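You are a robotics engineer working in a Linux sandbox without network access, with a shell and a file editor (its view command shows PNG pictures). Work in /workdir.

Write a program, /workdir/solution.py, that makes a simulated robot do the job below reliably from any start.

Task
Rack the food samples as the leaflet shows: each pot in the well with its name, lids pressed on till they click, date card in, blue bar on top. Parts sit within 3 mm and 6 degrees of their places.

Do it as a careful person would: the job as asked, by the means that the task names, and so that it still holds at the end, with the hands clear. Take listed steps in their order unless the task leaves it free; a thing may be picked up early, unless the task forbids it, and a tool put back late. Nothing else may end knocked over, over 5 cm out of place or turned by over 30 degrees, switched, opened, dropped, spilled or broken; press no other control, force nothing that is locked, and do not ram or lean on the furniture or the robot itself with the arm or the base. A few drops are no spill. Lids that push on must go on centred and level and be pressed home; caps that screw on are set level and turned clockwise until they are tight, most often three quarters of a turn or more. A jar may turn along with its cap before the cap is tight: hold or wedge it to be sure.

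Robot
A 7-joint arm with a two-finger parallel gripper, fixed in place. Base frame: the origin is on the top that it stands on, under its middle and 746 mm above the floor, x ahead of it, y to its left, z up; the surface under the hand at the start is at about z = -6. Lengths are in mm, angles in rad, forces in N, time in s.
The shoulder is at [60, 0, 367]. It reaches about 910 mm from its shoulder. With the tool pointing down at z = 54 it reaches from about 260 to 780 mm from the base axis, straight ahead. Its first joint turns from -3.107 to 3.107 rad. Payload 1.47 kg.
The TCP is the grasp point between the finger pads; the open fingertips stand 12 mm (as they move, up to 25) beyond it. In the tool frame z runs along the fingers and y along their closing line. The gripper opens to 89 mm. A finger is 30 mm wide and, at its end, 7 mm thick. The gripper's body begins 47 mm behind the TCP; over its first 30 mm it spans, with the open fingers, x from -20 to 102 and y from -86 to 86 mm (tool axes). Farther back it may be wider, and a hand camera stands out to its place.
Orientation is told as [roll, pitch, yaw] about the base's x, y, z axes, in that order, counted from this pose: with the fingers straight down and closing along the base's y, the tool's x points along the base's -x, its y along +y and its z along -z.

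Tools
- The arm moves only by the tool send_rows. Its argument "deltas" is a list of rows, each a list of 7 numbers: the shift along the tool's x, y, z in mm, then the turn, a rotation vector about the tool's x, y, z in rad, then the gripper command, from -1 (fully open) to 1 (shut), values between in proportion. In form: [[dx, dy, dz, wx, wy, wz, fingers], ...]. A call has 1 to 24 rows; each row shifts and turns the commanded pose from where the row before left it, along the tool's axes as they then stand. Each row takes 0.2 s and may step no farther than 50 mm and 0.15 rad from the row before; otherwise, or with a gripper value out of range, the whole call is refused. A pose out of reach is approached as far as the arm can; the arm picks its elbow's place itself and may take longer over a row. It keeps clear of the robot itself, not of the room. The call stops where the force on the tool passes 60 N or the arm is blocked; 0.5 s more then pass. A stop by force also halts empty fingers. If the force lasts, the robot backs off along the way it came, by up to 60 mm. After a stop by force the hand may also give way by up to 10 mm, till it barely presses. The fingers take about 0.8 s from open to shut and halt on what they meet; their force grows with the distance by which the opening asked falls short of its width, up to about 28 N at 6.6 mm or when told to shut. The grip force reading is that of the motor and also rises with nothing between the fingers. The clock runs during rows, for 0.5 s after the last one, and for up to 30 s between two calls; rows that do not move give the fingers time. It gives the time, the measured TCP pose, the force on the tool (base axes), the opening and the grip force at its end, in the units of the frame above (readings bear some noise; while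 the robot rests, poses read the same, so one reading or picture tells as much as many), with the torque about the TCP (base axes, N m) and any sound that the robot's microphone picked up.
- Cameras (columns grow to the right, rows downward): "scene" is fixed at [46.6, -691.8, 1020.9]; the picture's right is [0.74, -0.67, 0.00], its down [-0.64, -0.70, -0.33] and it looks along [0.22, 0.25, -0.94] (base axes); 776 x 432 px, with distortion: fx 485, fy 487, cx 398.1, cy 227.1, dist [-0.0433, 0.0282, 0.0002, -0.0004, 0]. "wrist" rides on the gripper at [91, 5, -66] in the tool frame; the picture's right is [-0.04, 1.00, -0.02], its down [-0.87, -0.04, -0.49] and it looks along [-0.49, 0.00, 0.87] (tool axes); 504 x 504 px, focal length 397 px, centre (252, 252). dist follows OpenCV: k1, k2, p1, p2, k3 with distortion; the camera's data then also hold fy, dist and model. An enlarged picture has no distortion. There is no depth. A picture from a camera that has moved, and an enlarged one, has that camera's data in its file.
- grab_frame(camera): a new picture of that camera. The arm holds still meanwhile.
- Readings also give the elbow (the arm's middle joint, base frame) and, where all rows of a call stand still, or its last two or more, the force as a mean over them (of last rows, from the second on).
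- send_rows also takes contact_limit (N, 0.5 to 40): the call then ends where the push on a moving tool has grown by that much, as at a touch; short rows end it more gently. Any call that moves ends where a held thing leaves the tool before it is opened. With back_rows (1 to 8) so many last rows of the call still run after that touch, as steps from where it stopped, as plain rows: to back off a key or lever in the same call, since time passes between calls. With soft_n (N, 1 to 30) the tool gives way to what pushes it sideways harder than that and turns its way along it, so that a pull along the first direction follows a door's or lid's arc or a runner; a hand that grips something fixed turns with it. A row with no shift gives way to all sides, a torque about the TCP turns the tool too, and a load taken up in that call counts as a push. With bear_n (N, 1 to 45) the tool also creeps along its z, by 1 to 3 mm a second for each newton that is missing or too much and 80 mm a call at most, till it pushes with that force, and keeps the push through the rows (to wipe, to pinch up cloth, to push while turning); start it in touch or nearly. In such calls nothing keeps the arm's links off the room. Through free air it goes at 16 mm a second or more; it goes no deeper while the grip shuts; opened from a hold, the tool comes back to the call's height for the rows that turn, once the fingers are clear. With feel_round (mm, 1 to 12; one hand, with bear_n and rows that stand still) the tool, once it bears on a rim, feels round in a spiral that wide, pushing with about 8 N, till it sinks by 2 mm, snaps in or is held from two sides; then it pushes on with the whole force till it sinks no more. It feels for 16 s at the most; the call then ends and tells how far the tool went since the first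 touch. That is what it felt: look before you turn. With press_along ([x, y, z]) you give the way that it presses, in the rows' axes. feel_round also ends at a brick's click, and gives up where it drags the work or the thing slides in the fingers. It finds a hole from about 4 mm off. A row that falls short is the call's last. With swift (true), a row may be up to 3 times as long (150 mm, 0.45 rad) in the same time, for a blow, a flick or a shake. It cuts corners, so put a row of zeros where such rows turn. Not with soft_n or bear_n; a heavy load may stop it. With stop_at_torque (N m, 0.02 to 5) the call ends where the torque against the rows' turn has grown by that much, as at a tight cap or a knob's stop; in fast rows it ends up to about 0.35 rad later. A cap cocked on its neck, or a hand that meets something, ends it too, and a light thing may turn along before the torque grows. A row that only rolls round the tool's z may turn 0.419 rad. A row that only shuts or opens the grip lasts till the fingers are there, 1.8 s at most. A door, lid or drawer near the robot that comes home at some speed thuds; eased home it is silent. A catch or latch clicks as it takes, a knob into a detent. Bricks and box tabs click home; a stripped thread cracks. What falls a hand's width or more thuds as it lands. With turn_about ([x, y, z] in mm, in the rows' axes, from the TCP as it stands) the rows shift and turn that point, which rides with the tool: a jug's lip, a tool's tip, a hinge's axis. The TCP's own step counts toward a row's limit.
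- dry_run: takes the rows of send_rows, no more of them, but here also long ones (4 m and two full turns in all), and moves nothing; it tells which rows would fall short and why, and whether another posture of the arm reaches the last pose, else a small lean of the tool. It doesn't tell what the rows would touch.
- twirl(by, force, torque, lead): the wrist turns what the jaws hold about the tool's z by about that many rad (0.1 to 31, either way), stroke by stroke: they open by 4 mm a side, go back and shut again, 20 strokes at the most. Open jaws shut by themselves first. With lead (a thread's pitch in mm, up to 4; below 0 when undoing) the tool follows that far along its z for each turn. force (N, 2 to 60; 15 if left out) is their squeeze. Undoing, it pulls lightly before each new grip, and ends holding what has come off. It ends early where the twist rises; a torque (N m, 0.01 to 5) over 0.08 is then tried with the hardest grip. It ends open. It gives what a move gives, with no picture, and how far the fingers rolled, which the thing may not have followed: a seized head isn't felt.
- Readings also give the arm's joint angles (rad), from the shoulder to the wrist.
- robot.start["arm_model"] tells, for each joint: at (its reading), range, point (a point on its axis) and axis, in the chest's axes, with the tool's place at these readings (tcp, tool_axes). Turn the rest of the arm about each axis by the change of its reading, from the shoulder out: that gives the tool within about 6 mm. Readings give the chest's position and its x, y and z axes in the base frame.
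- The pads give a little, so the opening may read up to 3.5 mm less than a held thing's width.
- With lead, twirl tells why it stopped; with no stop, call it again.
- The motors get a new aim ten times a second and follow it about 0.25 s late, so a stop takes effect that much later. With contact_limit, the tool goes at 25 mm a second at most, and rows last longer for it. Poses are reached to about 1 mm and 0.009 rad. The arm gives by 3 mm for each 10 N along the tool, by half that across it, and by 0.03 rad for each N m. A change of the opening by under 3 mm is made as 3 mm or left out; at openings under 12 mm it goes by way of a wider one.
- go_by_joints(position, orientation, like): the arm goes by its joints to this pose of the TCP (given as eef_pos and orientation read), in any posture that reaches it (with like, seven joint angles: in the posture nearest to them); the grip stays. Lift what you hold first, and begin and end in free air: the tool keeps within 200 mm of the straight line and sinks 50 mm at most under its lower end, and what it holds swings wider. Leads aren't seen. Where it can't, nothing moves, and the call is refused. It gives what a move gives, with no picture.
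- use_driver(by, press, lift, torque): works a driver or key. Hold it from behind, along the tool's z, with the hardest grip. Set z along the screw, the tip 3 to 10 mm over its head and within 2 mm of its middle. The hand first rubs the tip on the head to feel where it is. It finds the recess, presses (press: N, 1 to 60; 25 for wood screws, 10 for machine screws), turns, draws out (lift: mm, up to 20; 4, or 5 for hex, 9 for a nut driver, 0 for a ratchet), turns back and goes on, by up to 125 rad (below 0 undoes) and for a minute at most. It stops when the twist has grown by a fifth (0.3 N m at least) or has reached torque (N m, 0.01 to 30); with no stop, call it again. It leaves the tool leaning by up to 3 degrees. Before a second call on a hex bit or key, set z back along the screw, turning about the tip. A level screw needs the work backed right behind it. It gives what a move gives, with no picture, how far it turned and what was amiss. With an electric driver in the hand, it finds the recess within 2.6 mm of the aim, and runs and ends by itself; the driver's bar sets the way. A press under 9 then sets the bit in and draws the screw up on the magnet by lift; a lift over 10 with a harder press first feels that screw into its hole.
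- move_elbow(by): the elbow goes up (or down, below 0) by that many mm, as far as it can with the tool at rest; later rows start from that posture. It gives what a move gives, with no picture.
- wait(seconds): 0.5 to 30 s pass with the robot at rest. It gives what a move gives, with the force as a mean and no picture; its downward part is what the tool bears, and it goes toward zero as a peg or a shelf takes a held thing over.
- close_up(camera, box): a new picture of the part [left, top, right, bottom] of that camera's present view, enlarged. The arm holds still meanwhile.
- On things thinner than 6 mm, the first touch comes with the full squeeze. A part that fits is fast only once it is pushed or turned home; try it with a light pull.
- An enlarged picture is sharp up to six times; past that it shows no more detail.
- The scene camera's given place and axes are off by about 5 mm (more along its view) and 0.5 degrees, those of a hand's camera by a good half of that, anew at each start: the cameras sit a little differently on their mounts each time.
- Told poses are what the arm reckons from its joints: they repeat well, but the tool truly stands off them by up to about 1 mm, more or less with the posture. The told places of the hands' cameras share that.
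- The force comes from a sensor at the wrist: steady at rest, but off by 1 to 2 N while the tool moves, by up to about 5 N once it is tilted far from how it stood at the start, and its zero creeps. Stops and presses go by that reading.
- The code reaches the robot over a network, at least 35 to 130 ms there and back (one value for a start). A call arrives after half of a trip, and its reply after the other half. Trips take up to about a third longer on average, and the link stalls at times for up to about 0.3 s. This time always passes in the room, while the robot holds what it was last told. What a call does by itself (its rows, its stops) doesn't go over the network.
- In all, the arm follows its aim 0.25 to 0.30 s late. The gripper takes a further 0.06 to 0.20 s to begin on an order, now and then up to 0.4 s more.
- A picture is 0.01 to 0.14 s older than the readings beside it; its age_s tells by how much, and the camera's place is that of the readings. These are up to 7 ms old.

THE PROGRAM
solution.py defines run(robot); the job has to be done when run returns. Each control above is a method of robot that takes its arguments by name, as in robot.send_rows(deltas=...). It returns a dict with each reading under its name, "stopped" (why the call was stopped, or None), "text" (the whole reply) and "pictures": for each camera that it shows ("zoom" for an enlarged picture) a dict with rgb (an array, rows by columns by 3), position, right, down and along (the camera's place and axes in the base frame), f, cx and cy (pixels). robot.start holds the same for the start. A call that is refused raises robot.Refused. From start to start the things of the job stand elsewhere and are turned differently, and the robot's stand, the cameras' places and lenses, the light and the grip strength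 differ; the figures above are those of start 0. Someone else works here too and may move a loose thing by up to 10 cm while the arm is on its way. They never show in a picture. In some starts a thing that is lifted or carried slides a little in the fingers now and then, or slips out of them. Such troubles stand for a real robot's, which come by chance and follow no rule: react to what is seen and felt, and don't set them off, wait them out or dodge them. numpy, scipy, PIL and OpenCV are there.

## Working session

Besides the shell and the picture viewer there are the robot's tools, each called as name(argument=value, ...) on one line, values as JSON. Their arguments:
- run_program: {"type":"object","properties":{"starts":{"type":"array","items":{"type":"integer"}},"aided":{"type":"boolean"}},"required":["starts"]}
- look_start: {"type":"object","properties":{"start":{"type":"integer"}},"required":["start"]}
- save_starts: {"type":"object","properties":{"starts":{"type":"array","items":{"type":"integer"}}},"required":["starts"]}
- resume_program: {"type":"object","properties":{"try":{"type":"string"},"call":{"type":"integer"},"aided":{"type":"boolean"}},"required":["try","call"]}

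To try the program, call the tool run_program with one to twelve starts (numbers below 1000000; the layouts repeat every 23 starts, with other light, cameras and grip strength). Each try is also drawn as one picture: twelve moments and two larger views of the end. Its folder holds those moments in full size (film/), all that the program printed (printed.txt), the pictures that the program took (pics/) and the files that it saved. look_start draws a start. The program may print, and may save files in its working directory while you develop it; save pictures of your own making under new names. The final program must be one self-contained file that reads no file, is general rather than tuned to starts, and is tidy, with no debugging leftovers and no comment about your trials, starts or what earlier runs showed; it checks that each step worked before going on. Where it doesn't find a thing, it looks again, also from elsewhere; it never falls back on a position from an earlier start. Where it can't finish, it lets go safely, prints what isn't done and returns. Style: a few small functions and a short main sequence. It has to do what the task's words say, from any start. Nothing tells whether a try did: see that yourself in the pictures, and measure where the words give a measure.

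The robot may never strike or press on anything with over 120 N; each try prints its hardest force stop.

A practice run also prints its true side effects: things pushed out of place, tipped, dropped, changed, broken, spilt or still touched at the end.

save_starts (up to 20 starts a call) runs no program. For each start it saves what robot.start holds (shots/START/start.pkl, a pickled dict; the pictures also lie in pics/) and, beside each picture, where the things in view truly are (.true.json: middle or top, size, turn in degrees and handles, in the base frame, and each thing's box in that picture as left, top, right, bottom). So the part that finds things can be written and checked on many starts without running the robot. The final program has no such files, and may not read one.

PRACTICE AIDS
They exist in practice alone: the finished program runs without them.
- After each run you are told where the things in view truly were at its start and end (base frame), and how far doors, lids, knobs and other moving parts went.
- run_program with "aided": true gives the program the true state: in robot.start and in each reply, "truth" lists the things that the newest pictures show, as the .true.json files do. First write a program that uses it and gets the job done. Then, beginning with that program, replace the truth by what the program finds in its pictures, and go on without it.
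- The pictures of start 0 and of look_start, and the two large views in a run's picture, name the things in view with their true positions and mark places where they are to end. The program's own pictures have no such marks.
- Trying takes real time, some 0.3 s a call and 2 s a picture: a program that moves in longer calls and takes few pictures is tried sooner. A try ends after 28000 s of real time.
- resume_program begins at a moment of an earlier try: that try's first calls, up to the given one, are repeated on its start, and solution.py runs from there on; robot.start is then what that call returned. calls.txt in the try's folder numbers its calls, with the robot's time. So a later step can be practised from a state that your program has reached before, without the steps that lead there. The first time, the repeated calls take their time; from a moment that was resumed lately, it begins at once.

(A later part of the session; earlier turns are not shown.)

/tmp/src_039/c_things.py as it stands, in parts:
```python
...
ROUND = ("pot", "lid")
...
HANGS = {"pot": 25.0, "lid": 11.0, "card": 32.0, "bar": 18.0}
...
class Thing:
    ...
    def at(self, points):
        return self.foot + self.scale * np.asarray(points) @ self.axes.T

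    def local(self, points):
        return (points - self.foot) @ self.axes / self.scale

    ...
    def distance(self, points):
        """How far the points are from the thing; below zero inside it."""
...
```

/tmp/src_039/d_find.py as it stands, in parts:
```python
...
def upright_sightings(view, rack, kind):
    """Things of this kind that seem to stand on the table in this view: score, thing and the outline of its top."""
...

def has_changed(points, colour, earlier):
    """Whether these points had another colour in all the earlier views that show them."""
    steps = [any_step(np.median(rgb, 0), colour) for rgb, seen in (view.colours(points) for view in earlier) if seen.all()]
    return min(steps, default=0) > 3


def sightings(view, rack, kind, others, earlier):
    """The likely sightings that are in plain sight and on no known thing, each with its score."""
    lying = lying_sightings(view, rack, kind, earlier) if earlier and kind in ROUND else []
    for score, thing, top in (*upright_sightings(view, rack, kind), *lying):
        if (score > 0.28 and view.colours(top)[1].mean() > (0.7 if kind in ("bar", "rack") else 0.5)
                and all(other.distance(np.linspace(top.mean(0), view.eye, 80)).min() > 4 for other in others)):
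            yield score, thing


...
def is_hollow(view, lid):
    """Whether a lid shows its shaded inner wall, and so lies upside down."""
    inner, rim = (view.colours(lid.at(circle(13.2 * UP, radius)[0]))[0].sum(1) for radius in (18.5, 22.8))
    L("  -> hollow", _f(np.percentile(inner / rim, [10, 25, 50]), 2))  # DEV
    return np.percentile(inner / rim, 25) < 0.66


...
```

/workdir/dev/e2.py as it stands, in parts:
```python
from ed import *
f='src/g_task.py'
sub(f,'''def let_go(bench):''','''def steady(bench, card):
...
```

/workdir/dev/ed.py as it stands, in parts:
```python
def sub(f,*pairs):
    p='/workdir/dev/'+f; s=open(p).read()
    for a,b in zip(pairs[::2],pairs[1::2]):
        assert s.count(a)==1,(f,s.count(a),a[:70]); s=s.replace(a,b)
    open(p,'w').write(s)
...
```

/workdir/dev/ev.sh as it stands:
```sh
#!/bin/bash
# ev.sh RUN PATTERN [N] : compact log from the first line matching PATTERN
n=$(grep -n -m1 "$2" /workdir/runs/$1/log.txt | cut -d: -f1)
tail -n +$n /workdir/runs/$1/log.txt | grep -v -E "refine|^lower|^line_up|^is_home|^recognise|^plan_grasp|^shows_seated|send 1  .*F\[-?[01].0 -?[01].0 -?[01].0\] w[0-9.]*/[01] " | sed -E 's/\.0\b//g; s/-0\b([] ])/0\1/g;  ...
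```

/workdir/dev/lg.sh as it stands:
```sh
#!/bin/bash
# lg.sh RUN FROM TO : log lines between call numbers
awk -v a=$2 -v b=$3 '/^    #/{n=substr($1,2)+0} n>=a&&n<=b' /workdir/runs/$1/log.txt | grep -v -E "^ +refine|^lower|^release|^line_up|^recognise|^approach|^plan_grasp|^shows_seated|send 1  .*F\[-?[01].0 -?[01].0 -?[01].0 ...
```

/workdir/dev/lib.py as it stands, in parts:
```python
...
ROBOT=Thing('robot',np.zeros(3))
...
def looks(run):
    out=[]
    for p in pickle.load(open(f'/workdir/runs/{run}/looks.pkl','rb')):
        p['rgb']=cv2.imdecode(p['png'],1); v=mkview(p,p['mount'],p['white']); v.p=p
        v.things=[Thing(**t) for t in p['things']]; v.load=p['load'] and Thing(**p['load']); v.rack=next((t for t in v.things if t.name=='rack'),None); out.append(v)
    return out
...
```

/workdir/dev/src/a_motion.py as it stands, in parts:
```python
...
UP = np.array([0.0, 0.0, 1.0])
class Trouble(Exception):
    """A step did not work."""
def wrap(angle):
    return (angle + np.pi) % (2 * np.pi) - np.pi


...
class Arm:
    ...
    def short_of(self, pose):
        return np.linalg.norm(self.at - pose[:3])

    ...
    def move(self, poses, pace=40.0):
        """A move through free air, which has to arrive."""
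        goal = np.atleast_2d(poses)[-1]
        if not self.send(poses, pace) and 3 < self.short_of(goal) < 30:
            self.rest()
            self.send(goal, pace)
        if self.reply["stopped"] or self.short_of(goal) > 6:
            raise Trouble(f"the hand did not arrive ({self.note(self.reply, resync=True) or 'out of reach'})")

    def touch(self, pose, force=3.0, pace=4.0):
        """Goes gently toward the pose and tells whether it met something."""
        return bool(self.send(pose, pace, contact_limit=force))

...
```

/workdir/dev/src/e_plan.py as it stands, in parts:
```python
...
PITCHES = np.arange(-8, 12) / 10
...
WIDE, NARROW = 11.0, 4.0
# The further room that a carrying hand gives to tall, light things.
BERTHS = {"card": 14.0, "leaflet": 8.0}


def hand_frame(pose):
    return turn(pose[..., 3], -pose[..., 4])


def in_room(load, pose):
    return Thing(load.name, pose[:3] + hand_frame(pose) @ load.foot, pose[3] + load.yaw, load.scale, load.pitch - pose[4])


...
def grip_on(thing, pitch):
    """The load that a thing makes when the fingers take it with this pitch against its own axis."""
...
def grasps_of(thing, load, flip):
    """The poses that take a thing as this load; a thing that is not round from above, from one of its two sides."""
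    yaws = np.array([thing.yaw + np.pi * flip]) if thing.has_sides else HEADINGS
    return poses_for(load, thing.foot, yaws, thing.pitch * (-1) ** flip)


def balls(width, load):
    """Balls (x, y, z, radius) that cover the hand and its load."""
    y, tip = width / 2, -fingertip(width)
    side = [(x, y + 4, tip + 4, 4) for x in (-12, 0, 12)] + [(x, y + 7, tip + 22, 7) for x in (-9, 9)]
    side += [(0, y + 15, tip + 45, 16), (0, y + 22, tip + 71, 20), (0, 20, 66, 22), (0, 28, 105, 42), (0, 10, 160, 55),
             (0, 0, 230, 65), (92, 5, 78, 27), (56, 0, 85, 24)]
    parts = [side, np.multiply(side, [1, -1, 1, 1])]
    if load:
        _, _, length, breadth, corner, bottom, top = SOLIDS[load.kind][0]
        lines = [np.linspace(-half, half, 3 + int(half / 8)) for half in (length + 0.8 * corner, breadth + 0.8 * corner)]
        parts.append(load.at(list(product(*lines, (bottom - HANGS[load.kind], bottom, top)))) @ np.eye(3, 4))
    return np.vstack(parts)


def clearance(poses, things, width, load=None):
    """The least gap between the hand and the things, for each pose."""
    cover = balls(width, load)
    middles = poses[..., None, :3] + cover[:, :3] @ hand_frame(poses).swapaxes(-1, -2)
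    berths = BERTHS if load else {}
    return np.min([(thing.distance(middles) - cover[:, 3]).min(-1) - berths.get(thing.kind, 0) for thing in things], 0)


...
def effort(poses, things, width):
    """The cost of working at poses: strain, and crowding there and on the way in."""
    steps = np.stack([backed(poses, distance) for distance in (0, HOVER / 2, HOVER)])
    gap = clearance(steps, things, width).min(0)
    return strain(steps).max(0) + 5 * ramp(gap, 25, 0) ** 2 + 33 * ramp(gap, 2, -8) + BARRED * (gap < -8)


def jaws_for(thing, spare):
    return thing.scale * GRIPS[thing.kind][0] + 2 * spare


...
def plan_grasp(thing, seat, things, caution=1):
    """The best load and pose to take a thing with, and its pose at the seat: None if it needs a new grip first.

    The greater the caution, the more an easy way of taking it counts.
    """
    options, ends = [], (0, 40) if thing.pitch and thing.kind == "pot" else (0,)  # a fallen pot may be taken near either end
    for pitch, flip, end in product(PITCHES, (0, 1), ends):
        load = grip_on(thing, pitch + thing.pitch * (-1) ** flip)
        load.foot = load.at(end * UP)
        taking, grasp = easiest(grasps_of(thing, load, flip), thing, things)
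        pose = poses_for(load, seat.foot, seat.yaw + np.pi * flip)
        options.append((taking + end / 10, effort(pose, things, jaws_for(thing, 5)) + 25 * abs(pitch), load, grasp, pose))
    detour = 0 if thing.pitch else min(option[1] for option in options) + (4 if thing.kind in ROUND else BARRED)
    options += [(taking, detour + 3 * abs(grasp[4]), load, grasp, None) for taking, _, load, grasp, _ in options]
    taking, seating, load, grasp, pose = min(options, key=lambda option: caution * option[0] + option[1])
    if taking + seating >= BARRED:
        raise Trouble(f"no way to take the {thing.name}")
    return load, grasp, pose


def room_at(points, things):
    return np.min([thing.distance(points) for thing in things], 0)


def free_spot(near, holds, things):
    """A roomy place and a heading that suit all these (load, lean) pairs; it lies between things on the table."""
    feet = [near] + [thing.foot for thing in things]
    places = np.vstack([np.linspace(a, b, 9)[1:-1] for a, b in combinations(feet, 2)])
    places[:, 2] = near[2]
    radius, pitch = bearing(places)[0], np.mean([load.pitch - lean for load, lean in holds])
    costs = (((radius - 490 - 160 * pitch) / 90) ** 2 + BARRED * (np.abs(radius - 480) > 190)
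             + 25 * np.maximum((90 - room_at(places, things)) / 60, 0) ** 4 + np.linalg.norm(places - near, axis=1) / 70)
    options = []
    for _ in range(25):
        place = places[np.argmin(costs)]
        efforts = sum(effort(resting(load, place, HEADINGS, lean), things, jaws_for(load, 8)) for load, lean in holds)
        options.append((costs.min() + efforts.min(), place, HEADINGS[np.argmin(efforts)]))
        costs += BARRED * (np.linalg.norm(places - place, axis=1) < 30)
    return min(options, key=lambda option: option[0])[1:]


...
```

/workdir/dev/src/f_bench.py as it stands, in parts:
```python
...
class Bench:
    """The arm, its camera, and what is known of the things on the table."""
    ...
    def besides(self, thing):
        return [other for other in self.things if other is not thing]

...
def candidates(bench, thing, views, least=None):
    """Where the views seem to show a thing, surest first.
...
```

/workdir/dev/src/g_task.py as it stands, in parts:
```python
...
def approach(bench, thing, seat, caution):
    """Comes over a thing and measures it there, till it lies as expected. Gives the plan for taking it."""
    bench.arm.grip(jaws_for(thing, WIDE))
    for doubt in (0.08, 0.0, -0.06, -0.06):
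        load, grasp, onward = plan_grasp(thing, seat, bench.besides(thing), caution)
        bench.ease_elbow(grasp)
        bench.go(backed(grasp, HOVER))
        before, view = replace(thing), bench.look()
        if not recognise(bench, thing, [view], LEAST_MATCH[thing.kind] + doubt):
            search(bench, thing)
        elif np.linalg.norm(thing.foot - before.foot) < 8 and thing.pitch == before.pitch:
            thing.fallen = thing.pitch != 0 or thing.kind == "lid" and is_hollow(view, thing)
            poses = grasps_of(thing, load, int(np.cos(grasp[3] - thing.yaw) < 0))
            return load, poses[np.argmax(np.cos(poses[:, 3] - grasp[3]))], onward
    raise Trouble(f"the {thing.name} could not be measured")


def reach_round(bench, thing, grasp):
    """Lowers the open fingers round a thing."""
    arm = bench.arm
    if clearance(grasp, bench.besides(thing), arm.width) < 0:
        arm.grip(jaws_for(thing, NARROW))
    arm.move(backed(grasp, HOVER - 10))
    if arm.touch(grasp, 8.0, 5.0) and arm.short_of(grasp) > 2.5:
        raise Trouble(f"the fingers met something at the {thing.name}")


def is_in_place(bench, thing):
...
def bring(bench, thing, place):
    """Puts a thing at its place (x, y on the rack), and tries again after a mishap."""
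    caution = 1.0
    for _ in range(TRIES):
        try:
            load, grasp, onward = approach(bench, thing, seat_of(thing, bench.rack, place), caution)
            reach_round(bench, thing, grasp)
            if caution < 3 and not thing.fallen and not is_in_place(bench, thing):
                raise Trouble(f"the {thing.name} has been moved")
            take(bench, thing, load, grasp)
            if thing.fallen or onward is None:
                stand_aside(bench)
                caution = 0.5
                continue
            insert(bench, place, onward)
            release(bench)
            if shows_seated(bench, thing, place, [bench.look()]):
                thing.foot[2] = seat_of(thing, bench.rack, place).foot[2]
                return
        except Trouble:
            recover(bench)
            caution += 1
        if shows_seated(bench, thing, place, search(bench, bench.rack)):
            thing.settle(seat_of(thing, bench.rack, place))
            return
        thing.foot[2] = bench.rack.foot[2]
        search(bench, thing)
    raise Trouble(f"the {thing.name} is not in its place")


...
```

run_program(starts=[138,139,142,145,146,147,148,151,152,154,159,179], aided=true)

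```text
start 138: the program ran to its end; ended at 672 s after 418 calls; force stops 0; side effects: none; picture: runs/041_start138/film.png
truly, at the start (base frame, mm): sample rack middle [253.0, -333.0, 40.0], turned -79.0 degrees; stew sample pot middle [359.0, -131.0, 23.0], turned 37.0 degrees; rice sample pot middle [192.0, -103.0, 23.0], turned -99.0 degrees; peas sample pot middle [352.0, -231.0, 23.0], turned -46.0 degrees; beetroot sample pot middle [26.0, -331.0, 23.0], turned -102.0 degrees; custard sample pot middle [426.0, 1.0, 23.0], turned 34.0 degrees; date card middle [412.0, -461.0, 55.0], turned -103.0 degrees; keeper bar middle [115.0, -350.0, 10.0], turned -77.0 degrees; pot lid middle [46.0, -435.0, 1.0], turned -53.0 degrees; pot lid middle [331.0, -614.0, 1.0], turned -14.0 degrees; pot lid middle [126.0, -572.0, 1.0], turned -23.0 degrees; pot lid middle [434.0, -730.0, 1.0], turned -56.0 degrees; pot lid middle [111.0, -724.0, 1.0], turned 114.0 degrees
truly, at the end (base frame, mm): sample rack middle [253.0, -333.0, 40.0], turned -79.0 degrees; stew sample pot middle [234.0, -216.0, 34.0], turned -12.0 degrees; peas sample pot middle [255.0, -332.0, 34.0], turned -80.0 degrees; date card middle [301.0, -323.0, 62.0], turned -79.0 degrees; keeper bar middle [254.0, -333.0, 82.0], turned -79.0 degrees; pot lid middle [243.0, -274.0, 59.0], turned -27.0 degrees; pot lid middle [234.0, -216.0, 59.0], turned -33.0 degrees; pot lid middle [255.0, -332.0, 59.0], turned -12.0 degrees; pot lid middle [265.0, -391.0, 59.0], turned 0.0 degrees; pot lid middle [277.0, -449.0, 59.0], turned 125.0 degrees; leaflet middle [560.0, -321.0, 131.0], turned -86.0 degrees; card stand middle [409.0, -460.0, 6.0], turned -103.0 degrees

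start 139: the program ran to its end; ended at 837 s after 552 calls; force stops 0; side effects: none; picture: runs/041_start139/film.png
truly, at the start (base frame, mm): sample rack middle [294.0, 355.0, 36.0], turned 6.0 degrees; stew sample pot middle [236.0, 512.0, 19.0], turned 119.0 degrees; rice sample pot middle [-163.0, 350.0, 19.0], turned 47.0 degrees; peas sample pot middle [66.0, 283.0, 19.0], turned -46.0 degrees; beetroot sample pot middle [310.0, 115.0, 19.0], turned 87.0 degrees; custard sample pot middle [-25.0, 351.0, 19.0], turned 128.0 degrees; date card middle [343.0, 503.0, 51.0], turned 32.0 degrees; keeper bar middle [266.0, 237.0, 7.0], turned -2.0 degrees; pot lid middle [405.0, 115.0, -2.0], turned -101.0 degrees; pot lid middle [508.0, 412.0, -2.0], turned 46.0 degrees; pot lid middle [570.0, 283.0, -2.0], turned -96.0 degrees; pot lid middle [539.0, 515.0, -2.0], turned 88.0 degrees; pot lid middle [662.0, 390.0, -2.0], turned -147.0 degrees; card stand middle [342.0, 505.0, 3.0], turned 32.0 degrees; leaflet middle [140.0, 641.0, 125.0], turned 11.0 degrees
truly, at the end (base frame, mm): sample rack middle [294.0, 355.0, 36.0], turned 6.0 degrees; stew sample pot middle [177.0, 344.0, 31.0], turned 80.0 degrees; rice sample pot middle [235.0, 350.0, 31.0], turned -79.0 degrees; peas sample pot middle [293.0, 356.0, 31.0], turned -128.0 degrees; beetroot sample pot middle [351.0, 362.0, 31.0], turned 63.0 degrees; custard sample pot middle [409.0, 368.0, 31.0], turned 30.0 degrees; date card middle [288.0, 402.0, 58.0], turned 6.0 degrees; keeper bar middle [195.0, 174.0, 7.0], turned -3.0 degrees; pot lid middle [235.0, 350.0, 55.0], turned -109.0 degrees; pot lid middle [409.0, 368.0, 55.0], turned 38.0 degrees; pot lid middle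 [293.0, 356.0, 55.0], turned -120.0 degrees; pot lid middle [351.0, 362.0, 55.0], turned 50.0 degrees; pot lid middle [177.0, 344.0, 55.0], turned -170.0 degrees
Stopped: the bar is not in its place. Not done: bar.

start 142: the program ran to its end; ended at 604 s after 390 calls; force stops 0; side effects: none; picture: runs/041_start142/film.png
truly, at the start (base frame, mm): sample rack middle [327.0, -359.0, 43.0], turned -87.0 degrees; stew sample pot middle [229.0, -58.0, 27.0], turned -132.0 degrees; rice sample pot middle [151.0, -342.0, 27.0], turned -62.0 degrees; peas sample pot middle [401.0, -66.0, 27.0], turned 85.0 degrees; beetroot sample pot middle [475.0, -236.0, 27.0], turned 18.0 degrees; custard sample pot middle [532.0, -44.0, 27.0], turned 148.0 degrees; date card middle [470.0, -372.0, 58.0], turned -81.0 degrees; keeper bar middle [91.0, -404.0, 14.0], turned -93.0 degrees; pot lid middle [452.0, -504.0, 6.0], turned 72.0 degrees; pot lid middle [390.0, -692.0, 6.0], turned -29.0 degrees; pot lid middle [216.0, -705.0, 6.0], turned 169.0 degrees; pot lid middle [207.0, -631.0, 6.0], turned -100.0 degrees; pot lid middle [432.0, -572.0, 6.0], turned -106.0 degrees
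truly, at the end (base frame, mm): sample rack middle [327.0, -359.0, 43.0], turned -87.0 degrees; date card middle [373.0, -357.0, 65.0], turned -88.0 degrees; keeper bar middle [329.0, -359.0, 84.0], turned -87.0 degrees; pot lid middle [327.0, -302.0, 62.0], turned 118.0 degrees; pot lid middle [324.0, -244.0, 62.0], turned 17.0 degrees; pot lid middle [334.0, -474.0, 62.0], turned 158.0 degrees; pot lid middle [330.0, -357.0, 62.0], turned -112.0 degrees; pot lid middle [333.0, -415.0, 62.0], turned -133.0 degrees; card stand middle [473.0, -372.0, 11.0], turned -81.0 degrees; leaflet middle [621.0, -324.0, 131.0], turned -90.0 degrees

start 145: the program ran to its end; ended at 616 s after 402 calls; force stops 0; side effects: none; picture: runs/041_start145/film.png
truly, at the start (base frame, mm): sample rack middle [419.0, 34.0, 39.0], turned -33.0 degrees; stew sample pot middle [519.0, 120.0, 24.0], turned -141.0 degrees; rice sample pot middle [298.0, -169.0, 24.0], turned 15.0 degrees; peas sample pot middle [254.0, 366.0, 24.0], turned 156.0 degrees; custard sample pot middle [442.0, 198.0, 24.0], turned -75.0 degrees; date card middle [637.0, -42.0, 53.0], turned -39.0 degrees; keeper bar middle [364.0, -66.0, 13.0], turned -39.0 degrees; pot lid middle [542.0, -207.0, 4.0], turned -55.0 degrees; pot lid middle [413.0, -226.0, 4.0], turned 55.0 degrees; pot lid middle [500.0, -275.0, 4.0], turned 60.0 degrees; pot lid middle [651.0, -127.0, 4.0], turned -98.0 degrees; pot lid middle [629.0, -258.0, 4.0], turned -101.0 degrees; card stand middle [638.0, -40.0, 9.0], turned -39.0 degrees; leaflet middle [704.0, 190.0, 121.0], turned -38.0 degrees
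truly, at the end (base frame, mm): sample rack middle [419.0, 34.0, 39.0], turned -33.0 degrees; stew sample pot middle [331.0, 94.0, 34.0], turned 170.0 degrees; date card middle [443.0, 72.0, 59.0], turned -34.0 degrees; keeper bar middle [419.0, 35.0, 77.0], turned -33.0 degrees; pot lid middle [419.0, 36.0, 56.0], turned -119.0 degrees; pot lid middle [509.0, -23.0, 56.0], turned 51.0 degrees; pot lid middle [464.0, 6.0, 56.0], turned 57.0 degrees; pot lid middle [331.0, 94.0, 56.0], turned -54.0 degrees; pot lid middle [375.0, 65.0, 56.0], turned -107.0 degrees; card stand middle [638.0, -40.0, 9.0], turned -39.0 degrees; leaflet middle [704.0, 190.0, 121.0], turned -38.0 degrees

start 146: the program ran to its end; ended at 766 s after 492 calls; force stops 0; side effects: none; picture: runs/041_start146/film.png
truly, at the start (base frame, mm): sample rack middle [212.0, -384.0, 41.0], turned -92.0 degrees; stew sample pot middle [316.0, -280.0, 25.0], turned -164.0 degrees; peas sample pot middle [245.0, -121.0, 25.0], turned -75.0 degrees; beetroot sample pot middle [16.0, -421.0, 25.0], turned -119.0 degrees; custard sample pot middle [232.0, -61.0, 25.0], turned 145.0 degrees; date card middle [393.0, -532.0, 55.0], turned -63.0 degrees; keeper bar middle [107.0, -392.0, 14.0], turned -87.0 degrees; pot lid middle [102.0, -612.0, 5.0], turned -141.0 degrees; pot lid middle [175.0, -708.0, 5.0], turned -41.0 degrees; pot lid middle [37.0, -539.0, 5.0], turned 47.0 degrees; pot lid middle [241.0, -726.0, 5.0], turned -167.0 degrees; pot lid middle [353.0, -672.0, 5.0], turned 23.0 degrees; card stand middle [390.0, -533.0, 10.0], turned -63.0 degrees; leaflet middle [514.0, -276.0, 125.0], turned -81.0 degrees
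truly, at the end (base frame, mm): sample rack middle [212.0, -384.0, 41.0], turned -92.0 degrees; date card middle [257.0, -386.0, 62.0], turned -92.0 degrees; keeper bar middle [213.0, -385.0, 80.0], turned -92.0 degrees; pot lid middle [213.0, -383.0, 59.0], turned -143.0 degrees; pot lid middle [217.0, -272.0, 59.0], turned -137.0 degrees; pot lid middle [211.0, -438.0, 59.0], turned 90.0 degrees; pot lid middle [216.0, -327.0, 59.0], turned 175.0 degrees; pot lid middle [209.0, -493.0, 59.0], turned 34.0 degrees; leaflet middle [514.0, -276.0, 125.0], turned -81.0 degrees; card stand middle [390.0, -533.0, 10.0], turned -63.0 degrees

start 147: the program ran to its end; ended at 505 s after 322 calls; force stops 0; side effects: none; picture: runs/041_start147/film.png
truly, at the start (base frame, mm): sample rack middle [343.0, 279.0, 34.0], turned -15.0 degrees; stew sample pot middle [195.0, 538.0, 18.0], turned -163.0 degrees; rice sample pot middle [336.0, 44.0, 18.0], turned -120.0 degrees; peas sample pot middle [7.0, 343.0, 18.0], turned 178.0 degrees; beetroot sample pot middle [71.0, 392.0, 18.0], turned 177.0 degrees; custard sample pot middle [229.0, 451.0, 18.0], turned 119.0 degrees; date card middle [514.0, 376.0, 48.0], turned -32.0 degrees; keeper bar middle [340.0, 145.0, 6.0], turned -24.0 degrees; pot lid middle [567.0, -22.0, -3.0], turned -71.0 degrees; pot lid middle [673.0, 104.0, -3.0], turned -28.0 degrees; pot lid middle [545.0, 45.0, -3.0], turned -159.0 degrees; pot lid middle [799.0, 209.0, -3.0], turned -177.0 degrees; pot lid middle [689.0, 248.0, -3.0], turned 179.0 degrees; card stand middle [513.0, 374.0, 2.0], turned -32.0 degrees
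truly, at the end (base frame, mm): sample rack middle [343.0, 279.0, 34.0], turned -15.0 degrees; stew sample pot middle [233.0, 309.0, 29.0], turned 123.0 degrees; rice sample pot middle [289.0, 295.0, 29.0], turned -150.0 degrees; peas sample pot middle [344.0, 282.0, 29.0], turned 89.0 degrees; beetroot sample pot middle [398.0, 267.0, 29.0], turned 72.0 degrees; custard sample pot middle [453.0, 253.0, 29.0], turned 103.0 degrees; date card middle [514.0, 376.0, 48.0], turned -32.0 degrees; keeper bar middle [340.0, 145.0, 6.0], turned -24.0 degrees; pot lid middle [567.0, -22.0, -3.0], turned -71.0 degrees; pot lid middle [349.0, 280.0, 57.0], turned -22.0 degrees; pot lid middle [233.0, 309.0, 52.0], turned -128.0 degrees; pot lid middle [799.0, 209.0, -3.0], turned -177.0 degrees; pot lid middle [289.0, 295.0, 52.0], turned 152.0 degrees
Stopped: the lid was not found. Not done: lids, date card, bar.

start 148: the program ran to its end; ended at 637 s after 418 calls; force stops 0; side effects: none; picture: runs/041_start148/film.png
truly, at the start (base frame, mm): sample rack middle [466.0, -204.0, 35.0], turned -49.0 degrees; stew sample pot middle [286.0, 156.0, 19.0], turned 114.0 degrees; rice sample pot middle [371.0, 6.0, 19.0], turned -39.0 degrees; peas sample pot middle [278.0, -342.0, 19.0], turned 35.0 degrees; beetroot sample pot middle [195.0, -83.0, 19.0], turned -177.0 degrees; custard sample pot middle [179.0, -283.0, 19.0], turned -48.0 degrees; date card middle [656.0, -199.0, 48.0], turned -67.0 degrees; keeper bar middle [343.0, -263.0, 8.0], turned -42.0 degrees; pot lid middle [658.0, -423.0, 0.0], turned -50.0 degrees; pot lid middle [361.0, -379.0, 0.0], turned 57.0 degrees; pot lid middle [584.0, -115.0, 0.0], turned 169.0 degrees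; pot lid middle [505.0, -548.0, 0.0], turned 149.0 degrees; pot lid middle [632.0, -488.0, 0.0], turned 151.0 degrees; card stand middle [654.0, -200.0, 5.0], turned -67.0 degrees; leaflet middle [618.0, 67.0, 117.0], turned -39.0 degrees
truly, at the end (base frame, mm): sample rack middle [466.0, -204.0, 35.0], turned -49.0 degrees; date card middle [500.0, -174.0, 55.0], turned -49.0 degrees; keeper bar middle [468.0, -203.0, 73.0], turned -49.0 degrees; pot lid middle [433.0, -162.0, 52.0], turned -9.0 degrees; pot lid middle [398.0, -121.0, 52.0], turned 113.0 degrees; pot lid middle [537.0, -284.0, 52.0], turned 119.0 degrees; pot lid middle [502.0, -243.0, 52.0], turned 145.0 degrees; pot lid middle [468.0, -203.0, 52.0], turned 146.0 degrees; card stand middle [654.0, -200.0, 5.0], turned -67.0 degrees; leaflet middle [618.0, 67.0, 117.0], turned -39.0 degrees

start 151: the program ran to its end; ended at 942 s after 555 calls; force stops 0; side effects: none; picture: runs/041_start151/film.png
truly, at the start (base frame, mm): sample rack middle [481.0, 11.0, 39.0], turned -51.0 degrees; stew sample pot middle [408.0, 307.0, 21.0], turned -55.0 degrees; peas sample pot middle [305.0, 201.0, 21.0], turned -57.0 degrees; beetroot sample pot middle [194.0, 146.0, 21.0], turned 23.0 degrees; custard sample pot middle [248.0, 3.0, 21.0], turned -26.0 degrees; date card middle [696.0, 35.0, 54.0], turned -35.0 degrees; keeper bar middle [349.0, -165.0, 8.0], turned -21.0 degrees; pot lid middle [797.0, -209.0, -1.0], turned -131.0 degrees; pot lid middle [515.0, -304.0, -1.0], turned -117.0 degrees; pot lid middle [558.0, 123.0, -1.0], turned -99.0 degrees; pot lid middle [659.0, -149.0, -1.0], turned 43.0 degrees; pot lid middle [846.0, -60.0, -1.0], turned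 -22.0 degrees; card stand middle [695.0, 33.0, 4.0], turned -35.0 degrees; leaflet middle [739.0, 226.0, 133.0], turned -36.0 degrees
truly, at the end (base frame, mm): sample rack middle [482.0, 11.0, 39.0], turned -51.0 degrees; date card middle [520.0, 42.0, 62.0], turned -51.0 degrees; keeper bar middle [483.0, 13.0, 82.0], turned -51.0 degrees; pot lid middle [443.0, 59.0, 58.0], turned 178.0 degrees; pot lid middle [404.0, 107.0, 58.0], turned -123.0 degrees; pot lid middle [560.0, -84.0, 58.0], turned -180.0 degrees; pot lid middle [520.0, -36.0, 58.0], turned 35.0 degrees; pot lid middle [482.0, 12.0, 58.0], turned -88.0 degrees; card stand middle [695.0, 33.0, 4.0], turned -35.0 degrees; leaflet middle [739.0, 226.0, 133.0], turned -36.0 degrees

start 152: the program ran to its end; ended at 574 s after 378 calls; force stops 0; side effects: none; picture: runs/041_start152/film.png
truly, at the start (base frame, mm): sample rack middle [293.0, -312.0, 38.0], turned -89.0 degrees; stew sample pot middle [438.0, -221.0, 22.0], turned 104.0 degrees; rice sample pot middle [518.0, 15.0, 22.0], turned -86.0 degrees; peas sample pot middle [277.0, 141.0, 22.0], turned -96.0 degrees; beetroot sample pot middle [101.0, -150.0, 22.0], turned 148.0 degrees; custard sample pot middle [411.0, -19.0, 22.0], turned -134.0 degrees; date card middle [412.0, -468.0, 52.0], turned -107.0 degrees; keeper bar middle [194.0, -298.0, 10.0], turned -86.0 degrees; pot lid middle [93.0, -479.0, 1.0], turned 28.0 degrees; pot lid middle [268.0, -542.0, 1.0], turned 180.0 degrees; pot lid middle [142.0, -636.0, 1.0], turned -73.0 degrees; pot lid middle [260.0, -686.0, 1.0], turned 55.0 degrees; pot lid middle [443.0, -565.0, 1.0], turned -75.0 degrees; leaflet middle [566.0, -320.0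, 124.0], turned -96.0 degrees; card stand middle [409.0, -467.0, 6.0], turned -107.0 degrees
truly, at the end (base frame, mm): sample rack middle [293.0, -312.0, 38.0], turned -89.0 degrees; stew sample pot middle [293.0, -200.0, 33.0], turned 76.0 degrees; rice sample pot middle [293.0, -255.0, 33.0], turned -175.0 degrees; peas sample pot middle [295.0, -311.0, 33.0], turned 145.0 degrees; beetroot sample pot middle [295.0, -368.0, 33.0], turned 148.0 degrees; custard sample pot middle [296.0, -425.0, 33.0], turned 136.0 degrees; date card middle [338.0, -311.0, 59.0], turned -89.0 degrees; keeper bar middle [294.0, -313.0, 78.0], turned -89.0 degrees; pot lid middle [293.0, -255.0, 56.0], turned 33.0 degrees; pot lid middle [295.0, -368.0, 56.0], turned 166.0 degrees; pot lid middle [295.0, -311.0, 56.0], turned -72.0 degrees; pot lid middle [293.0, -200.0, 56.0], turned -139.0 degrees; pot lid middle [296.0, -425.0, 56.0], turned -52.0 degrees; leaflet middle [566.0, -320.0, 124.0], turned -96.0 degrees; card stand middle [409.0, -467.0, 6.0], turned -107.0 degrees

start 154: the program ran to its end; ended at 636 s after 411 calls; force stops 0; side effects: none; picture: runs/041_start154/film.png
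truly, at the start (base frame, mm): sample rack middle [335.0, 397.0, 41.0], turned 16.0 degrees; stew sample pot middle [368.0, 157.0, 23.0], turned 149.0 degrees; rice sample pot middle [66.0, 255.0, 23.0], turned 6.0 degrees; peas sample pot middle [379.0, 238.0, 23.0], turned -148.0 degrees; beetroot sample pot middle [236.0, 498.0, 23.0], turned 115.0 degrees; custard sample pot middle [-8.0, 452.0, 23.0], turned 125.0 degrees; date card middle [494.0, 569.0, 56.0], turned 14.0 degrees; keeper bar middle [375.0, 294.0, 10.0], turned 12.0 degrees; pot lid middle [521.0, 192.0, 0.0], turned -34.0 degrees; pot lid middle [611.0, 280.0, 0.0], turned 77.0 degrees; pot lid middle [318.0, 536.0, 0.0], turned -156.0 degrees; pot lid middle [681.0, 499.0, 0.0], turned 4.0 degrees; pot lid middle [731.0, 417.0, 0.0], turned -150.0 degrees
truly, at the end (base frame, mm): sample rack middle [335.0, 397.0, 41.0], turned 16.0 degrees; stew sample pot middle [214.0, 365.0, 35.0], turned 121.0 degrees; rice sample pot middle [275.0, 382.0, 35.0], turned -63.0 degrees; peas sample pot middle [334.0, 399.0, 35.0], turned 152.0 degrees; beetroot sample pot middle [393.0, 416.0, 35.0], turned 57.0 degrees; custard sample pot middle [453.0, 433.0, 35.0], turned 36.0 degrees; date card middle [322.0, 446.0, 64.0], turned 16.0 degrees; keeper bar middle [335.0, 399.0, 85.0], turned 16.0 degrees; pot lid middle [214.0, 365.0, 61.0], turned -48.0 degrees; pot lid middle [334.0, 399.0, 61.0], turned 78.0 degrees; pot lid middle [453.0, 433.0, 61.0], turned -109.0 degrees; pot lid middle [393.0, 416.0, 61.0], turned -175.0 degrees; pot lid middle [275.0, 382.0, 61.0], turned -144.0 degrees; leaflet middle [277.0, 694.0, 136.0], turned 14.0 degrees; card stand middle [495.0, 566.0, 6.0],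 turned 14.0 degrees

start 159: the program ran to its end; ended at 705 s after 469 calls; force stops 0; side effects: none; picture: runs/041_start159/film.png
truly, at the start (base frame, mm): sample rack middle [141.0, -383.0, 41.0], turned -95.0 degrees; stew sample pot middle [304.0, -363.0, 25.0], turned 144.0 degrees; rice sample pot middle [-32.0, -338.0, 25.0], turned -26.0 degrees; peas sample pot middle [257.0, -64.0, 25.0], turned -39.0 degrees; beetroot sample pot middle [153.0, 24.0, 25.0], turned 83.0 degrees; custard sample pot middle [306.0, -244.0, 25.0], turned 88.0 degrees; date card middle [282.0, -516.0, 55.0], turned -116.0 degrees; keeper bar middle [38.0, -354.0, 13.0], turned -92.0 degrees; pot lid middle [-90.0, -530.0, 5.0], turned 101.0 degrees; pot lid middle [154.0, -624.0, 5.0], turned 57.0 degrees; pot lid middle [-47.0, -687.0, 5.0], turned 87.0 degrees; pot lid middle [126.0, -710.0, 5.0], turned -144.0 degrees; pot lid middle [52.0, -596.0, 5.0], turned -63.0 degrees
truly, at the end (base frame, mm): sample rack middle [141.0, -383.0, 41.0], turned -95.0 degrees; date card middle [185.0, -387.0, 62.0], turned -95.0 degrees; keeper bar middle [142.0, -383.0, 80.0], turned -95.0 degrees; pot lid middle [154.0, -274.0, 59.0], turned 110.0 degrees; pot lid middle [143.0, -382.0, 59.0], turned 37.0 degrees; pot lid middle [148.0, -327.0, 59.0], turned 97.0 degrees; pot lid middle [137.0, -437.0, 59.0], turned -149.0 degrees; pot lid middle [134.0, -493.0, 59.0], turned -68.0 degrees; card stand middle [284.0, -517.0, 10.0], turned -116.0 degrees; leaflet middle [458.0, -261.0, 125.0], turned -88.0 degrees

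start 179: the program ran to its end; ended at 646 s after 412 calls; force stops 0; side effects: none; picture: runs/041_start179/film.png
truly, at the start (base frame, mm): sample rack middle [359.0, 291.0, 45.0], turned -98.0 degrees; stew sample pot middle [159.0, 392.0, 27.0], turned -52.0 degrees; rice sample pot middle [223.0, 503.0, 27.0], turned 63.0 degrees; peas sample pot middle [390.0, 725.0, 27.0], turned 124.0 degrees; beetroot sample pot middle [540.0, 485.0, 27.0], turned -12.0 degrees; custard sample pot middle [429.0, 562.0, 27.0], turned 179.0 degrees; date card middle [443.0, 100.0, 60.0], turned -110.0 degrees; keeper bar middle [241.0, 212.0, 14.0], turned -101.0 degrees; pot lid middle [159.0, 6.0, 5.0], turned -97.0 degrees; pot lid middle [324.0, -93.0, 5.0], turned -140.0 degrees; pot lid middle [474.0, 282.0, 5.0], turned 39.0 degrees; pot lid middle [338.0, 62.0, 5.0], turned -152.0 degrees; pot lid middle [128.0, 325.0, 5.0], turned -130.0 degrees; card stand middle [446.0, 99.0, 11.0], turned -110.0 degrees; leaflet middle [661.0, 285.0, 138.0], turned -101.0 degrees
truly, at the end (base frame, mm): sample rack middle [359.0, 291.0, 45.0], turned -98.0 degrees; date card middle [408.0, 283.0, 68.0], turned -97.0 degrees; keeper bar middle [361.0, 290.0, 88.0], turned -98.0 degrees; pot lid middle [346.0, 170.0, 64.0], turned 13.0 degrees; pot lid middle [370.0, 352.0, 64.0], turned -43.0 degrees; pot lid middle [377.0, 412.0, 64.0], turned 105.0 degrees; pot lid middle [360.0, 290.0, 64.0], turned 20.0 degrees; pot lid middle [353.0, 230.0, 64.0], turned -124.0 degrees; card stand middle [446.0, 99.0, 11.0], turned -110.0 degrees; leaflet middle [661.0, 285.0, 138.0], turned -101.0 degrees
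```

```bash
cd /workdir/dev; python3 brief.py '041_*' | sed -E 's/pot:d.*(bar|card|lid):d[0-9.]*,m[0-9.]*//; s/the hand did not arrive//g; s/ \| re//g' | cut -c1-380; cat /tmp/t50.out; ./ev.sh 041_start139 "^bring bar" 60 | grep -v -E "^look|^reach|^take|^approach" | cut -c1-125 | head -36
```

```text
041_start138  | search rice | lid 7.9
041_start139  | lid 8.2 | search bar | #406 take the bar is not between the fingers | search bar | #427 take the bar is not between the fingers | search bar | #446 take the bar is not between the fingers | search bar | #465 take the bar is not between the fingers | search bar | #484 take the bar is not between the fingers | search bar | #503 take the bar is not between the fing
041_start142 
041_start145  | lid 7.5 | card 18.3
041_start146  | #201 insert  (stopped in row 10: the held thing left the  | search lid
041_start147  | #135 insert  (stopped in row 6: the held thing left the t | search custard | #246 insert  (stopped in row 19: the held thing left the  | search lid | lid 10.6 | search lid | #320 search the lid was not found
041_start148  | stew 5.3 | peas 18.3 | lid 6.8 | lid 6.8
041_start151  | #53 insert  (stopped in row 7: the held thing left the t | search stew | search stew | stew 6.0
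041_start152  | lid 7.4 | lid 7.6 | lid 7.9
041_start154  | #191 insert  (stopped in row 6: the held thing left the t | search lid
041_start159  | search stew | search beetroot | search beetroot | search beetroot
041_start179  | lid 5.6 | lid 4.7 | feel | lid 4.6 | lid 5.8 | lid 4.6 | lid 4.3
bring bar
-> [266.44 238.11 28.12 1.52 0] stretch 256 spin 0.7 
#390 send 13  [266.5 237.2 98.8] [0 0 -1.62] F[0 0 0] w46.4/0  
-> False
search bar
#393 send 11  [394.7 384.7 344.8] [0 0 -2.28] F[0 -1 1] w46.4/0  
#394 go_b 0  [301.4 286.2 366.2] [0 0.25 -2.28] F[0 -1 0] w46.4/0  
-> err[-0.1 0.2 -0.8] tilt 0/0 true 0 dyaw 0.5
-> [194.66 171.61 30.61 1.53 -0.2] stretch 202 spin 0.6 
#397 go_b 0  [375.3 401.8 344.8] [0 0 -2.24] F[0 0 0] w46.4/0  
#398 send 12  [195.3 185.7 99.1] [0 -0.2 -1.61] F[1 0 0] w46.4/0  
-> err[0.1 0.5 -0.8] tilt 0/0 true 0 dyaw 0.4
#403 send 13 cl8 [194.4 178.9 66.3] [0 -0.2 -1.61] F[0 0 0] w32.4/0  
-> in place bar [-0.4 -0.1 0] 0.74 err[0.1 0.5 -0.8] tilt 0/0 true 0 dyaw 0.4
!! TROUBLE in take the bar is not between the fingers
recover
#408 send 3  [195.1 187 105.8] [0 -0.2 -1.61] F[0 0 0] w28.4/0  
search rack
#410 send 12  [358.2 413.5 344.9] [0 0 -2.2] F[0 -1 0] w28.4/0  
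#411 go_b 0  [273.3 334.6 353] [0 0.49 -2.15] F[0 0 1] w28.4/0  
-> err[-0.2 0.3 -0.6] tilt 0/0 true 0 dyaw 0.2
-> seated bar [-1.9 -1.1] 0.22 
search bar
#414 go_b 0  [277.7 289.3 378.6] [0 0.09 -2.23] F[0 -1 1] w28.4/0  
-> err[0.4 0.3 -0.8] tilt 0/0 true 0 dyaw 0.4
-> [194.57 171.09 31.44 1.53 -0.3] stretch 222 spin 0.6 
#418 go_b 0  [375.2 400.9 344.7] [0 0 -2.24] F[0 -1 0] w46.4/0  
#419 send 12  [195.9 192.1 98.4] [0 -0.3 -1.62] F[0 0 0] w46.4/0  
-> err[0 0.2 -0.8] tilt 0/0 true 0 dyaw 0.5
#424 send 12 cl8 [195.5 181.8 68.1] [0 -0.3 -1.61] F[0 0 0] w32.4/0  
-> in place bar [-0.5 0.3 0] 0.71 err[0 0.2 -0.8] tilt 0/0 true 0 dyaw 0.5
!! TROUBLE in take the bar is not between the fingers
recover
#429 send 3  [195.6 193.6 105.8] [0 -0.3 -1.62] F[1 0 0] w28.4/0  
search rack
#431 send 12  [353 418.4 344.4] [0 0 -2.18] F[0 0 0] w28.4/0  
```

```bash
cd /workdir/dev; cat > t51.py <<'E'
from lib import *
import re
R=[]
for d in sorted(glob.glob('../runs/03[6-9]_*')+glob.glob('../runs/04*_*')):
    for l in open(d+'/log.txt'):
        m=re.match(r'\s+#(\d+) (\w+) (\d+) .*?t\d+ \[(.*?)\] \[(.*?)\] .* w([\d.]+)/',l)
        if not m or 'contact' not in l: continue
        p,o=(np.array(m.group(i).split(),float) for i in (4,5)); w=float(m.group(6))
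        pose=np.r_[p,wrap(o[2]+np.pi),o[1]]
        B=balls(w,None); g=ROBOT.distance(p+B[:,:3]@hand_frame(pose).T)-B[:,3]
        if g.min()<22: R.append((round(g.min()),d[8:11]+d[17:],m.group(1),*pose.round(1).tolist(),w,B[np.argmin(g)].round().tolist()))
for r in sorted(R)[:24]: print(*r)
E
python3 t51.py | sed -E 's/\.0\b//g;s/,//g'; ./lg.sh 041_start147 244 285 | grep -v -E "^look|^reach|^take|is_home|^insert" | sed -E 's/ q\[[^]]*\]//' | cut -c1-115 | head -48
```

```text
5 03694 48 70.5 -159.9 54.2 -2.1 -0.8 66 [-9 -40 3 7]
5 041139 403 194.4 178.9 66.3 1.5 -0.2 32.4 [0 38 46 20]
6 041139 424 195.5 181.8 68.1 1.5 -0.3 32.4 [0 38 46 20]
6 041139 445 195.5 188.6 69.8 1.5 -0.4 32.4 [0 38 46 20]
6 041139 502 195.1 189.1 70 1.5 -0.4 32 [0 38 46 20]
6 041139 521 195.6 189.4 69.4 1.5 -0.4 32 [0 38 46 20]
6 041139 540 195.5 189.1 69.7 1.5 -0.4 32 [0 38 46 20]
7 041139 464 195.6 188.4 70.3 1.5 -0.4 32 [0 38 46 20]
7 041139 483 195.8 188.8 69.7 1.5 -0.4 32 [0 38 46 20]
8 038117 51 69.5 -163.6 55.5 -2.1 -0.8 66.1 [-9 -40 3 7]
12 037112 48 179.8 162.9 55.7 0.5 -0.4 66.9 [-9 40 3 7]
12 039135 48 179.5 164 54.9 0.5 -0.4 66.9 [-9 40 3 7]
13 037113 130 163.7 24.1 56.4 -0 -0.8 62.5 [-12 -35 -16 4]
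13 040136 124 165.2 24 57.2 0 -0.8 62.1 [-12 35 -16 4]
13 041159 151 162.9 24.5 55.7 -0 -0.8 62.4 [-12 -35 -16 4]
13 041159 170 162.7 24.8 55.6 0 -0.8 62.4 [-12 35 -16 4]
13 041159 189 162.8 24.4 55.9 0 -0.8 62.4 [-12 35 -16 4]
14 040140 51 73.7 -160.1 54.3 -1.8 -0.7 66.1 [-9 -40 3 7]
17 03698 110 171.5 40.9 57.4 0 -0.8 64.1 [-12 36 -16 4]
17 037106 110 103 -151.5 48.9 -1.6 -0.6 63.2 [-9 -39 2 7]
18 037106 129 102.1 -153.2 49.3 -1.6 -0.7 63.2 [-9 -39 2 7]
18 037106 148 102.7 -153.2 49.2 -1.6 -0.7 63.2 [-9 -39 2 7]
19 03698 324 127.6 -200.5 38.1 2.9 0.3 45.9 [0 -45 48 20]
19 039131 77 65.1 255.2 48.6 1.6 -0.1 67.5 [0 56 52 20]
#244 send 1  t390 [673.2 103 14.8] [0 0 -2.88] F[0 0 0] w47.2/18  
#245 send 4  t392 [673 103.9 35.6] [0 0 -2.88] F[0 0 0] w47.2/17  
#246 send 24  t396 [360.2 192 57.6] [0 0 2.94] F[0 0 0] w40.4/1  STOP stopped in row 19: the held thing left the to
!! TROUBLE in insert the hand did not arrive (stopped in row 19: the held thing left the tool
recover
#248 send 5  t399 [359.9 191.5 127.2] [0 0 2.94] F[0 0 0] w59.6/0  
search rack
#250 send 10  t402 [489.4 274.9 344.7] [0 0 -2.57] F[0 0 0] w59.6/0  
#251 go_b 0  t405 [353.5 255.8 356.1] [0 0.4 -2.37] F[0 0 0] w59.6/0  
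-> err[0.3 -0.3 -0.7] tilt 0/0 true 0 dyaw 0.5
-> seated lid [0 0] 0 
search lid
#254 go_b 0  t409 [393.7 183.8 361.8] [0 0.31 -2.57] F[0 0 0] w59.6/0  
-> err[-1.7 -1.4 -4.6] tilt 0/0 true 9
-> [357.34 193.61 15.15 1.31 0] stretch 298 spin 0.7 
#258 go_b 0  t414 [487.2 277.9 344.6] [0 0 -2.57] F[0 0 0] w69.6/0  
#259 send 10  t416 [356.8 193.1 85.2] [0 0 -1.83] F[0 0 0] w69.6/0  
-> err[-0.8 -1.9 -4.6] tilt 0/0 true 9
-> hollow [0.94 1.01 1.07]
#263 send 13 cl8 t421 [358.3 193.3 15.8] [0 0 -1.83] F[0 0 0] w69.6/0  
-> in place lid [0.1 -1 0] 0.5 err[-0.8 -1.9 -4.6] tilt 0/0 true 9
#266 send 1  t424 [358.4 193.3 15.5] [0 0 -1.83] F[0 0 0] w47.6/20  
#267 send 4  t426 [357.9 193.3 36.1] [0 0 -1.83] F[1 0 0] w47.6/20  
#268 send 24  t431 [344.6 281.4 98] [0 0 2.89] F[0 0 0] w47.6/20  
#269 send 1  t432 [344.5 281.2 98.2] [0 0 2.9] F[0 0 0] w47.6/20  
-> load lid [-1.8 -0.3 -24.1] err[-3.2 -0.4 -3.2] tilt -0.1/0 true 9
#271 send 1  t433 [345.6 281.6 98.2] [0 0 2.89] F[0 0 0] w47.6/20  
#272 send 15 cl4 t435 [345.3 282.3 80.3] [0 0 2.89] F[0 0 0] w47.6/20  TOUCH 9
-> above 10.6
-> home False 10.6
#273 send 6 cl10 t438 [346.3 281.2 71.7] [0 0 2.9] F[0 0 0] w47.2/19  TOUCH 6
-> above 2
-> home True 2
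#275 send 5  t440 [345.5 281.5 141.4] [0 0 2.89] F[0 0 0] w59.2/0  
-> seated lid [0.9 -0.1] 0.41 
search rack
#279 send 10  t445 [422.7 358.8 344.9] [0 0 -2.36] F[0 0 0] w59.2/0  
#280 go_b 0  t447 [353.1 256.4 355.9] [0 0.4 -2.36] F[1 -1 0] w59.2/0  
-> err[0.3 -0.1 -0.7] tilt 0/0 true 0 dyaw 0.5
-> seated lid [5.6 -0.1] 1 
search lid
#283 go_b 0  t451 [354 256.1 355.8] [0 0.41 -2.36] F[0 -1 0] w59.2/0  
-> False
```

```bash
cd /workdir/dev; cat /tmp/t50.out; python3 - <<'E'
from ed import *
sub('src/e_plan.py','''# The further room that a carrying hand gives to tall, light things.
BERTHS = {"card": 14.0, "leaflet": 8.0}
''','''# The further room that the empty and the carrying hand give to some things.
BERTHS = {"robot": (7.0, 7.0), "card": (0.0, 14.0), "leaflet": (0.0, 8.0)}
''','''    berths = BERTHS if load else {}
    return np.min([(thing.distance(middles) - cover[:, 3]).min(-1) - berths.get(thing.kind, 0) for thing in things], 0)
''','''    return np.min([(thing.distance(middles) - cover[:, 3]).min(-1) - BERTHS.get(thing.kind, (0, 0))[bool(load)]
                   for thing in things], 0)
''','''        parts.append(load.at(list(product(*lines, (bottom - HANGS[load.kind], bottom, top)))) @ np.eye(3, 4))
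''','''        level, points = np.r_[0, 0, 0, 0, load.pitch], list(product(*lines, (bottom - HANGS[load.kind], bottom, top)))
        parts.append(in_room(load, level).at(points) @ hand_frame(level) @ np.eye(3, 4))
''','''    options, ends = [], (0, 40) if thing.pitch and thing.kind == "pot" else (0,)  # a fallen pot may be taken near either end
    for pitch, flip, end in product(PITCHES, (0, 1), ends):
        load = grip_on(thing, pitch + thing.pitch * (-1) ** flip)
        load.foot = load.at(end * UP)
''','''    options = []
    ends = (0, 40) if thing.pitch and thing.kind == "pot" else (0,)  # a fallen pot may be taken near either end
    twists = (0, -0.6, 0.6, -1.2, 1.2) if thing.kind == "bar" else (0,)  # and the bar's round knob from any side
    for pitch, flip, end, twist in product(PITCHES, (0, 1), ends, twists):
        load = grip_on(thing, pitch + thing.pitch * (-1) ** flip)
        load.foot, load.yaw = load.at(end * UP), twist
''','''        options.append((taking + end / 10, effort(pose, things, jaws_for(thing, 5)) + 25 * abs(pitch), load, grasp, pose))
''','''        seating = effort(pose, things, jaws_for(thing, 5)) + 25 * abs(pitch) + 8 * abs(twist)
        options.append((taking + end / 10, seating, load, grasp, pose))
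''')
sub('src/g_task.py','''    if arm.touch(grasp, 8.0, 5.0) and arm.short_of(grasp) > 2.5:
        raise Trouble(f"the fingers met something at the {thing.name}")
''','''    arm.touch(grasp, 8.0, 5.0)
    if arm.short_of(grasp) > 4.5:
        raise Trouble(f"the fingers did not get round the {thing.name}")
''','''            thing.fallen = thing.pitch != 0 or thing.kind == "lid" and is_hollow(view, thing)
            poses = grasps_of(thing, load, int(np.cos(grasp[3] - thing.yaw) < 0))
            return load, poses[np.argmax(np.cos(poses[:, 3] - grasp[3]))], onward
''','''            thing.fallen = thing.pitch != 0 or thing.kind == "lid" and is_hollow(view, thing)
            leans = thing.kind in ROUND and room_at(thing.foot, bench.besides(thing)) < jaws_for(thing, -3) / 2
            poses = grasps_of(thing, load, int(np.cos(grasp[3] - thing.yaw) < 0))
            return load, poses[np.argmax(np.cos(poses[:, 3] - grasp[3]))], None if thing.fallen or leans else onward
''','if thing.fallen or onward is None:','if onward is None:')
sub('src/d_find.py','''def has_changed(''','''def perched_sightings(view, rack):
    """The same for lids that lie loose on the racked pots."""
    sightings_ = upright_sightings(view, replace(rack, foot=rack.at(66 * UP)), "lid")
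    return [(score, lid, top) for score, lid, top in sightings_ if np.all(np.abs(rack.local(lid.foot)[:2]) < (140, 24))]


def has_changed(''','''    for score, thing, top in (*upright_sightings(view, rack, kind), *lying):
''','''    perched = perched_sightings(view, rack) if earlier and kind == "lid" else []
    for score, thing, top in (*upright_sightings(view, rack, kind), *lying, *perched):
''')
E
cat > t52.py <<'E'
import lib
from lib import *
lib.L=lambda *a:0
V=looks('041_start147'); k=[i for i,v in enumerate(V) if v.p['call']>283][0]
b=Bench.__new__(Bench); b.things=V[k].things; b.rack=V[k].rack; b.earlier=[v for v in V if v.rack][:6]
lid=b.things[-1]; print(lid.name,lid.foot)
for views in ([V[k]],V[k:k+7]):
    print([(c.foot.round(),c.pitch,c.score) for c in candidates(b,lid,views)])
k=[i for i,v in enumerate(V) if v.p['call']>254][0]
print([(c.foot.round(),c.pitch,c.score) for c in candidates(b,lid,[V[k]])])
E
python3 t52.py
```

```text
23 layouts
-49 approach>ease_elbow>unwind wall pot 14 L21.2 498.2 -1.8 499.4 -0.0 0.0
-1 press pot lid 805 L7.2 374.8 65.6 82.9 -0.5 0.0
0 approach leaflet lid 1 L22.4 238.5 -471.9 175.4 -0.5 0.0
0 approach>look_down leaflet lid 1 L22.4 238.5 -471.9 175.4 -0.5 0.0
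0 approach NEAR pot 6 L20.2 336.8 64.5 151.1 0.8 0.3
2 insert>lower pot lid 799 L7.2 509.8 -23.7 75.7 -0.6 0.0
2 reach_round leaflet pot 4 L22.3 840.3 -297.1 53.4 -0.8 0.9
7 take leaflet pot 4 L22.3 840.3 -297.1 55.9 -0.8 0.9
9 set_down>release card lid 2 L2.4 232.6 -632.9 42.0 -2.9 0.5
9 set_down>lower card lid 2 L2.4 222.9 -635.5 23.6 -2.9 0.5
10 reach_round leaflet lid 2 L20.4 794.4 -127.7 25.1 0.8 0.6
11 reach_round card lid 1 L13.2 604.0 58.2 16.2 0.5 0.0
12 take card lid 1 L13.2 604.0 58.2 18.7 0.5 0.0
lid [344.56 281.37 -10.24]
[(array([351., 280.,  55.]), np.float64(0.0), (0.83, 1.0)), (array([289., 294.,  55.]), np.float64(0.0), (0.87, 0.86))]
[(array([351., 280.,  55.]), np.float64(0.0), (0.83, 0.97)), (array([289., 294.,  55.]), np.float64(0.0), (0.87, 0.78)), (array([236., 308.,  55.]), np.float64(0.0), (0.87, 0.71))]
[(array([291., 292.,  55.]), np.float64(0.0), (0.9, 0.95)), (array([357., 194., -10.]), np.float64(0.0), (0.82, 1.0)), (array([238., 307.,  55.]), np.float64(0.0), (0.81, 0.95))]
```

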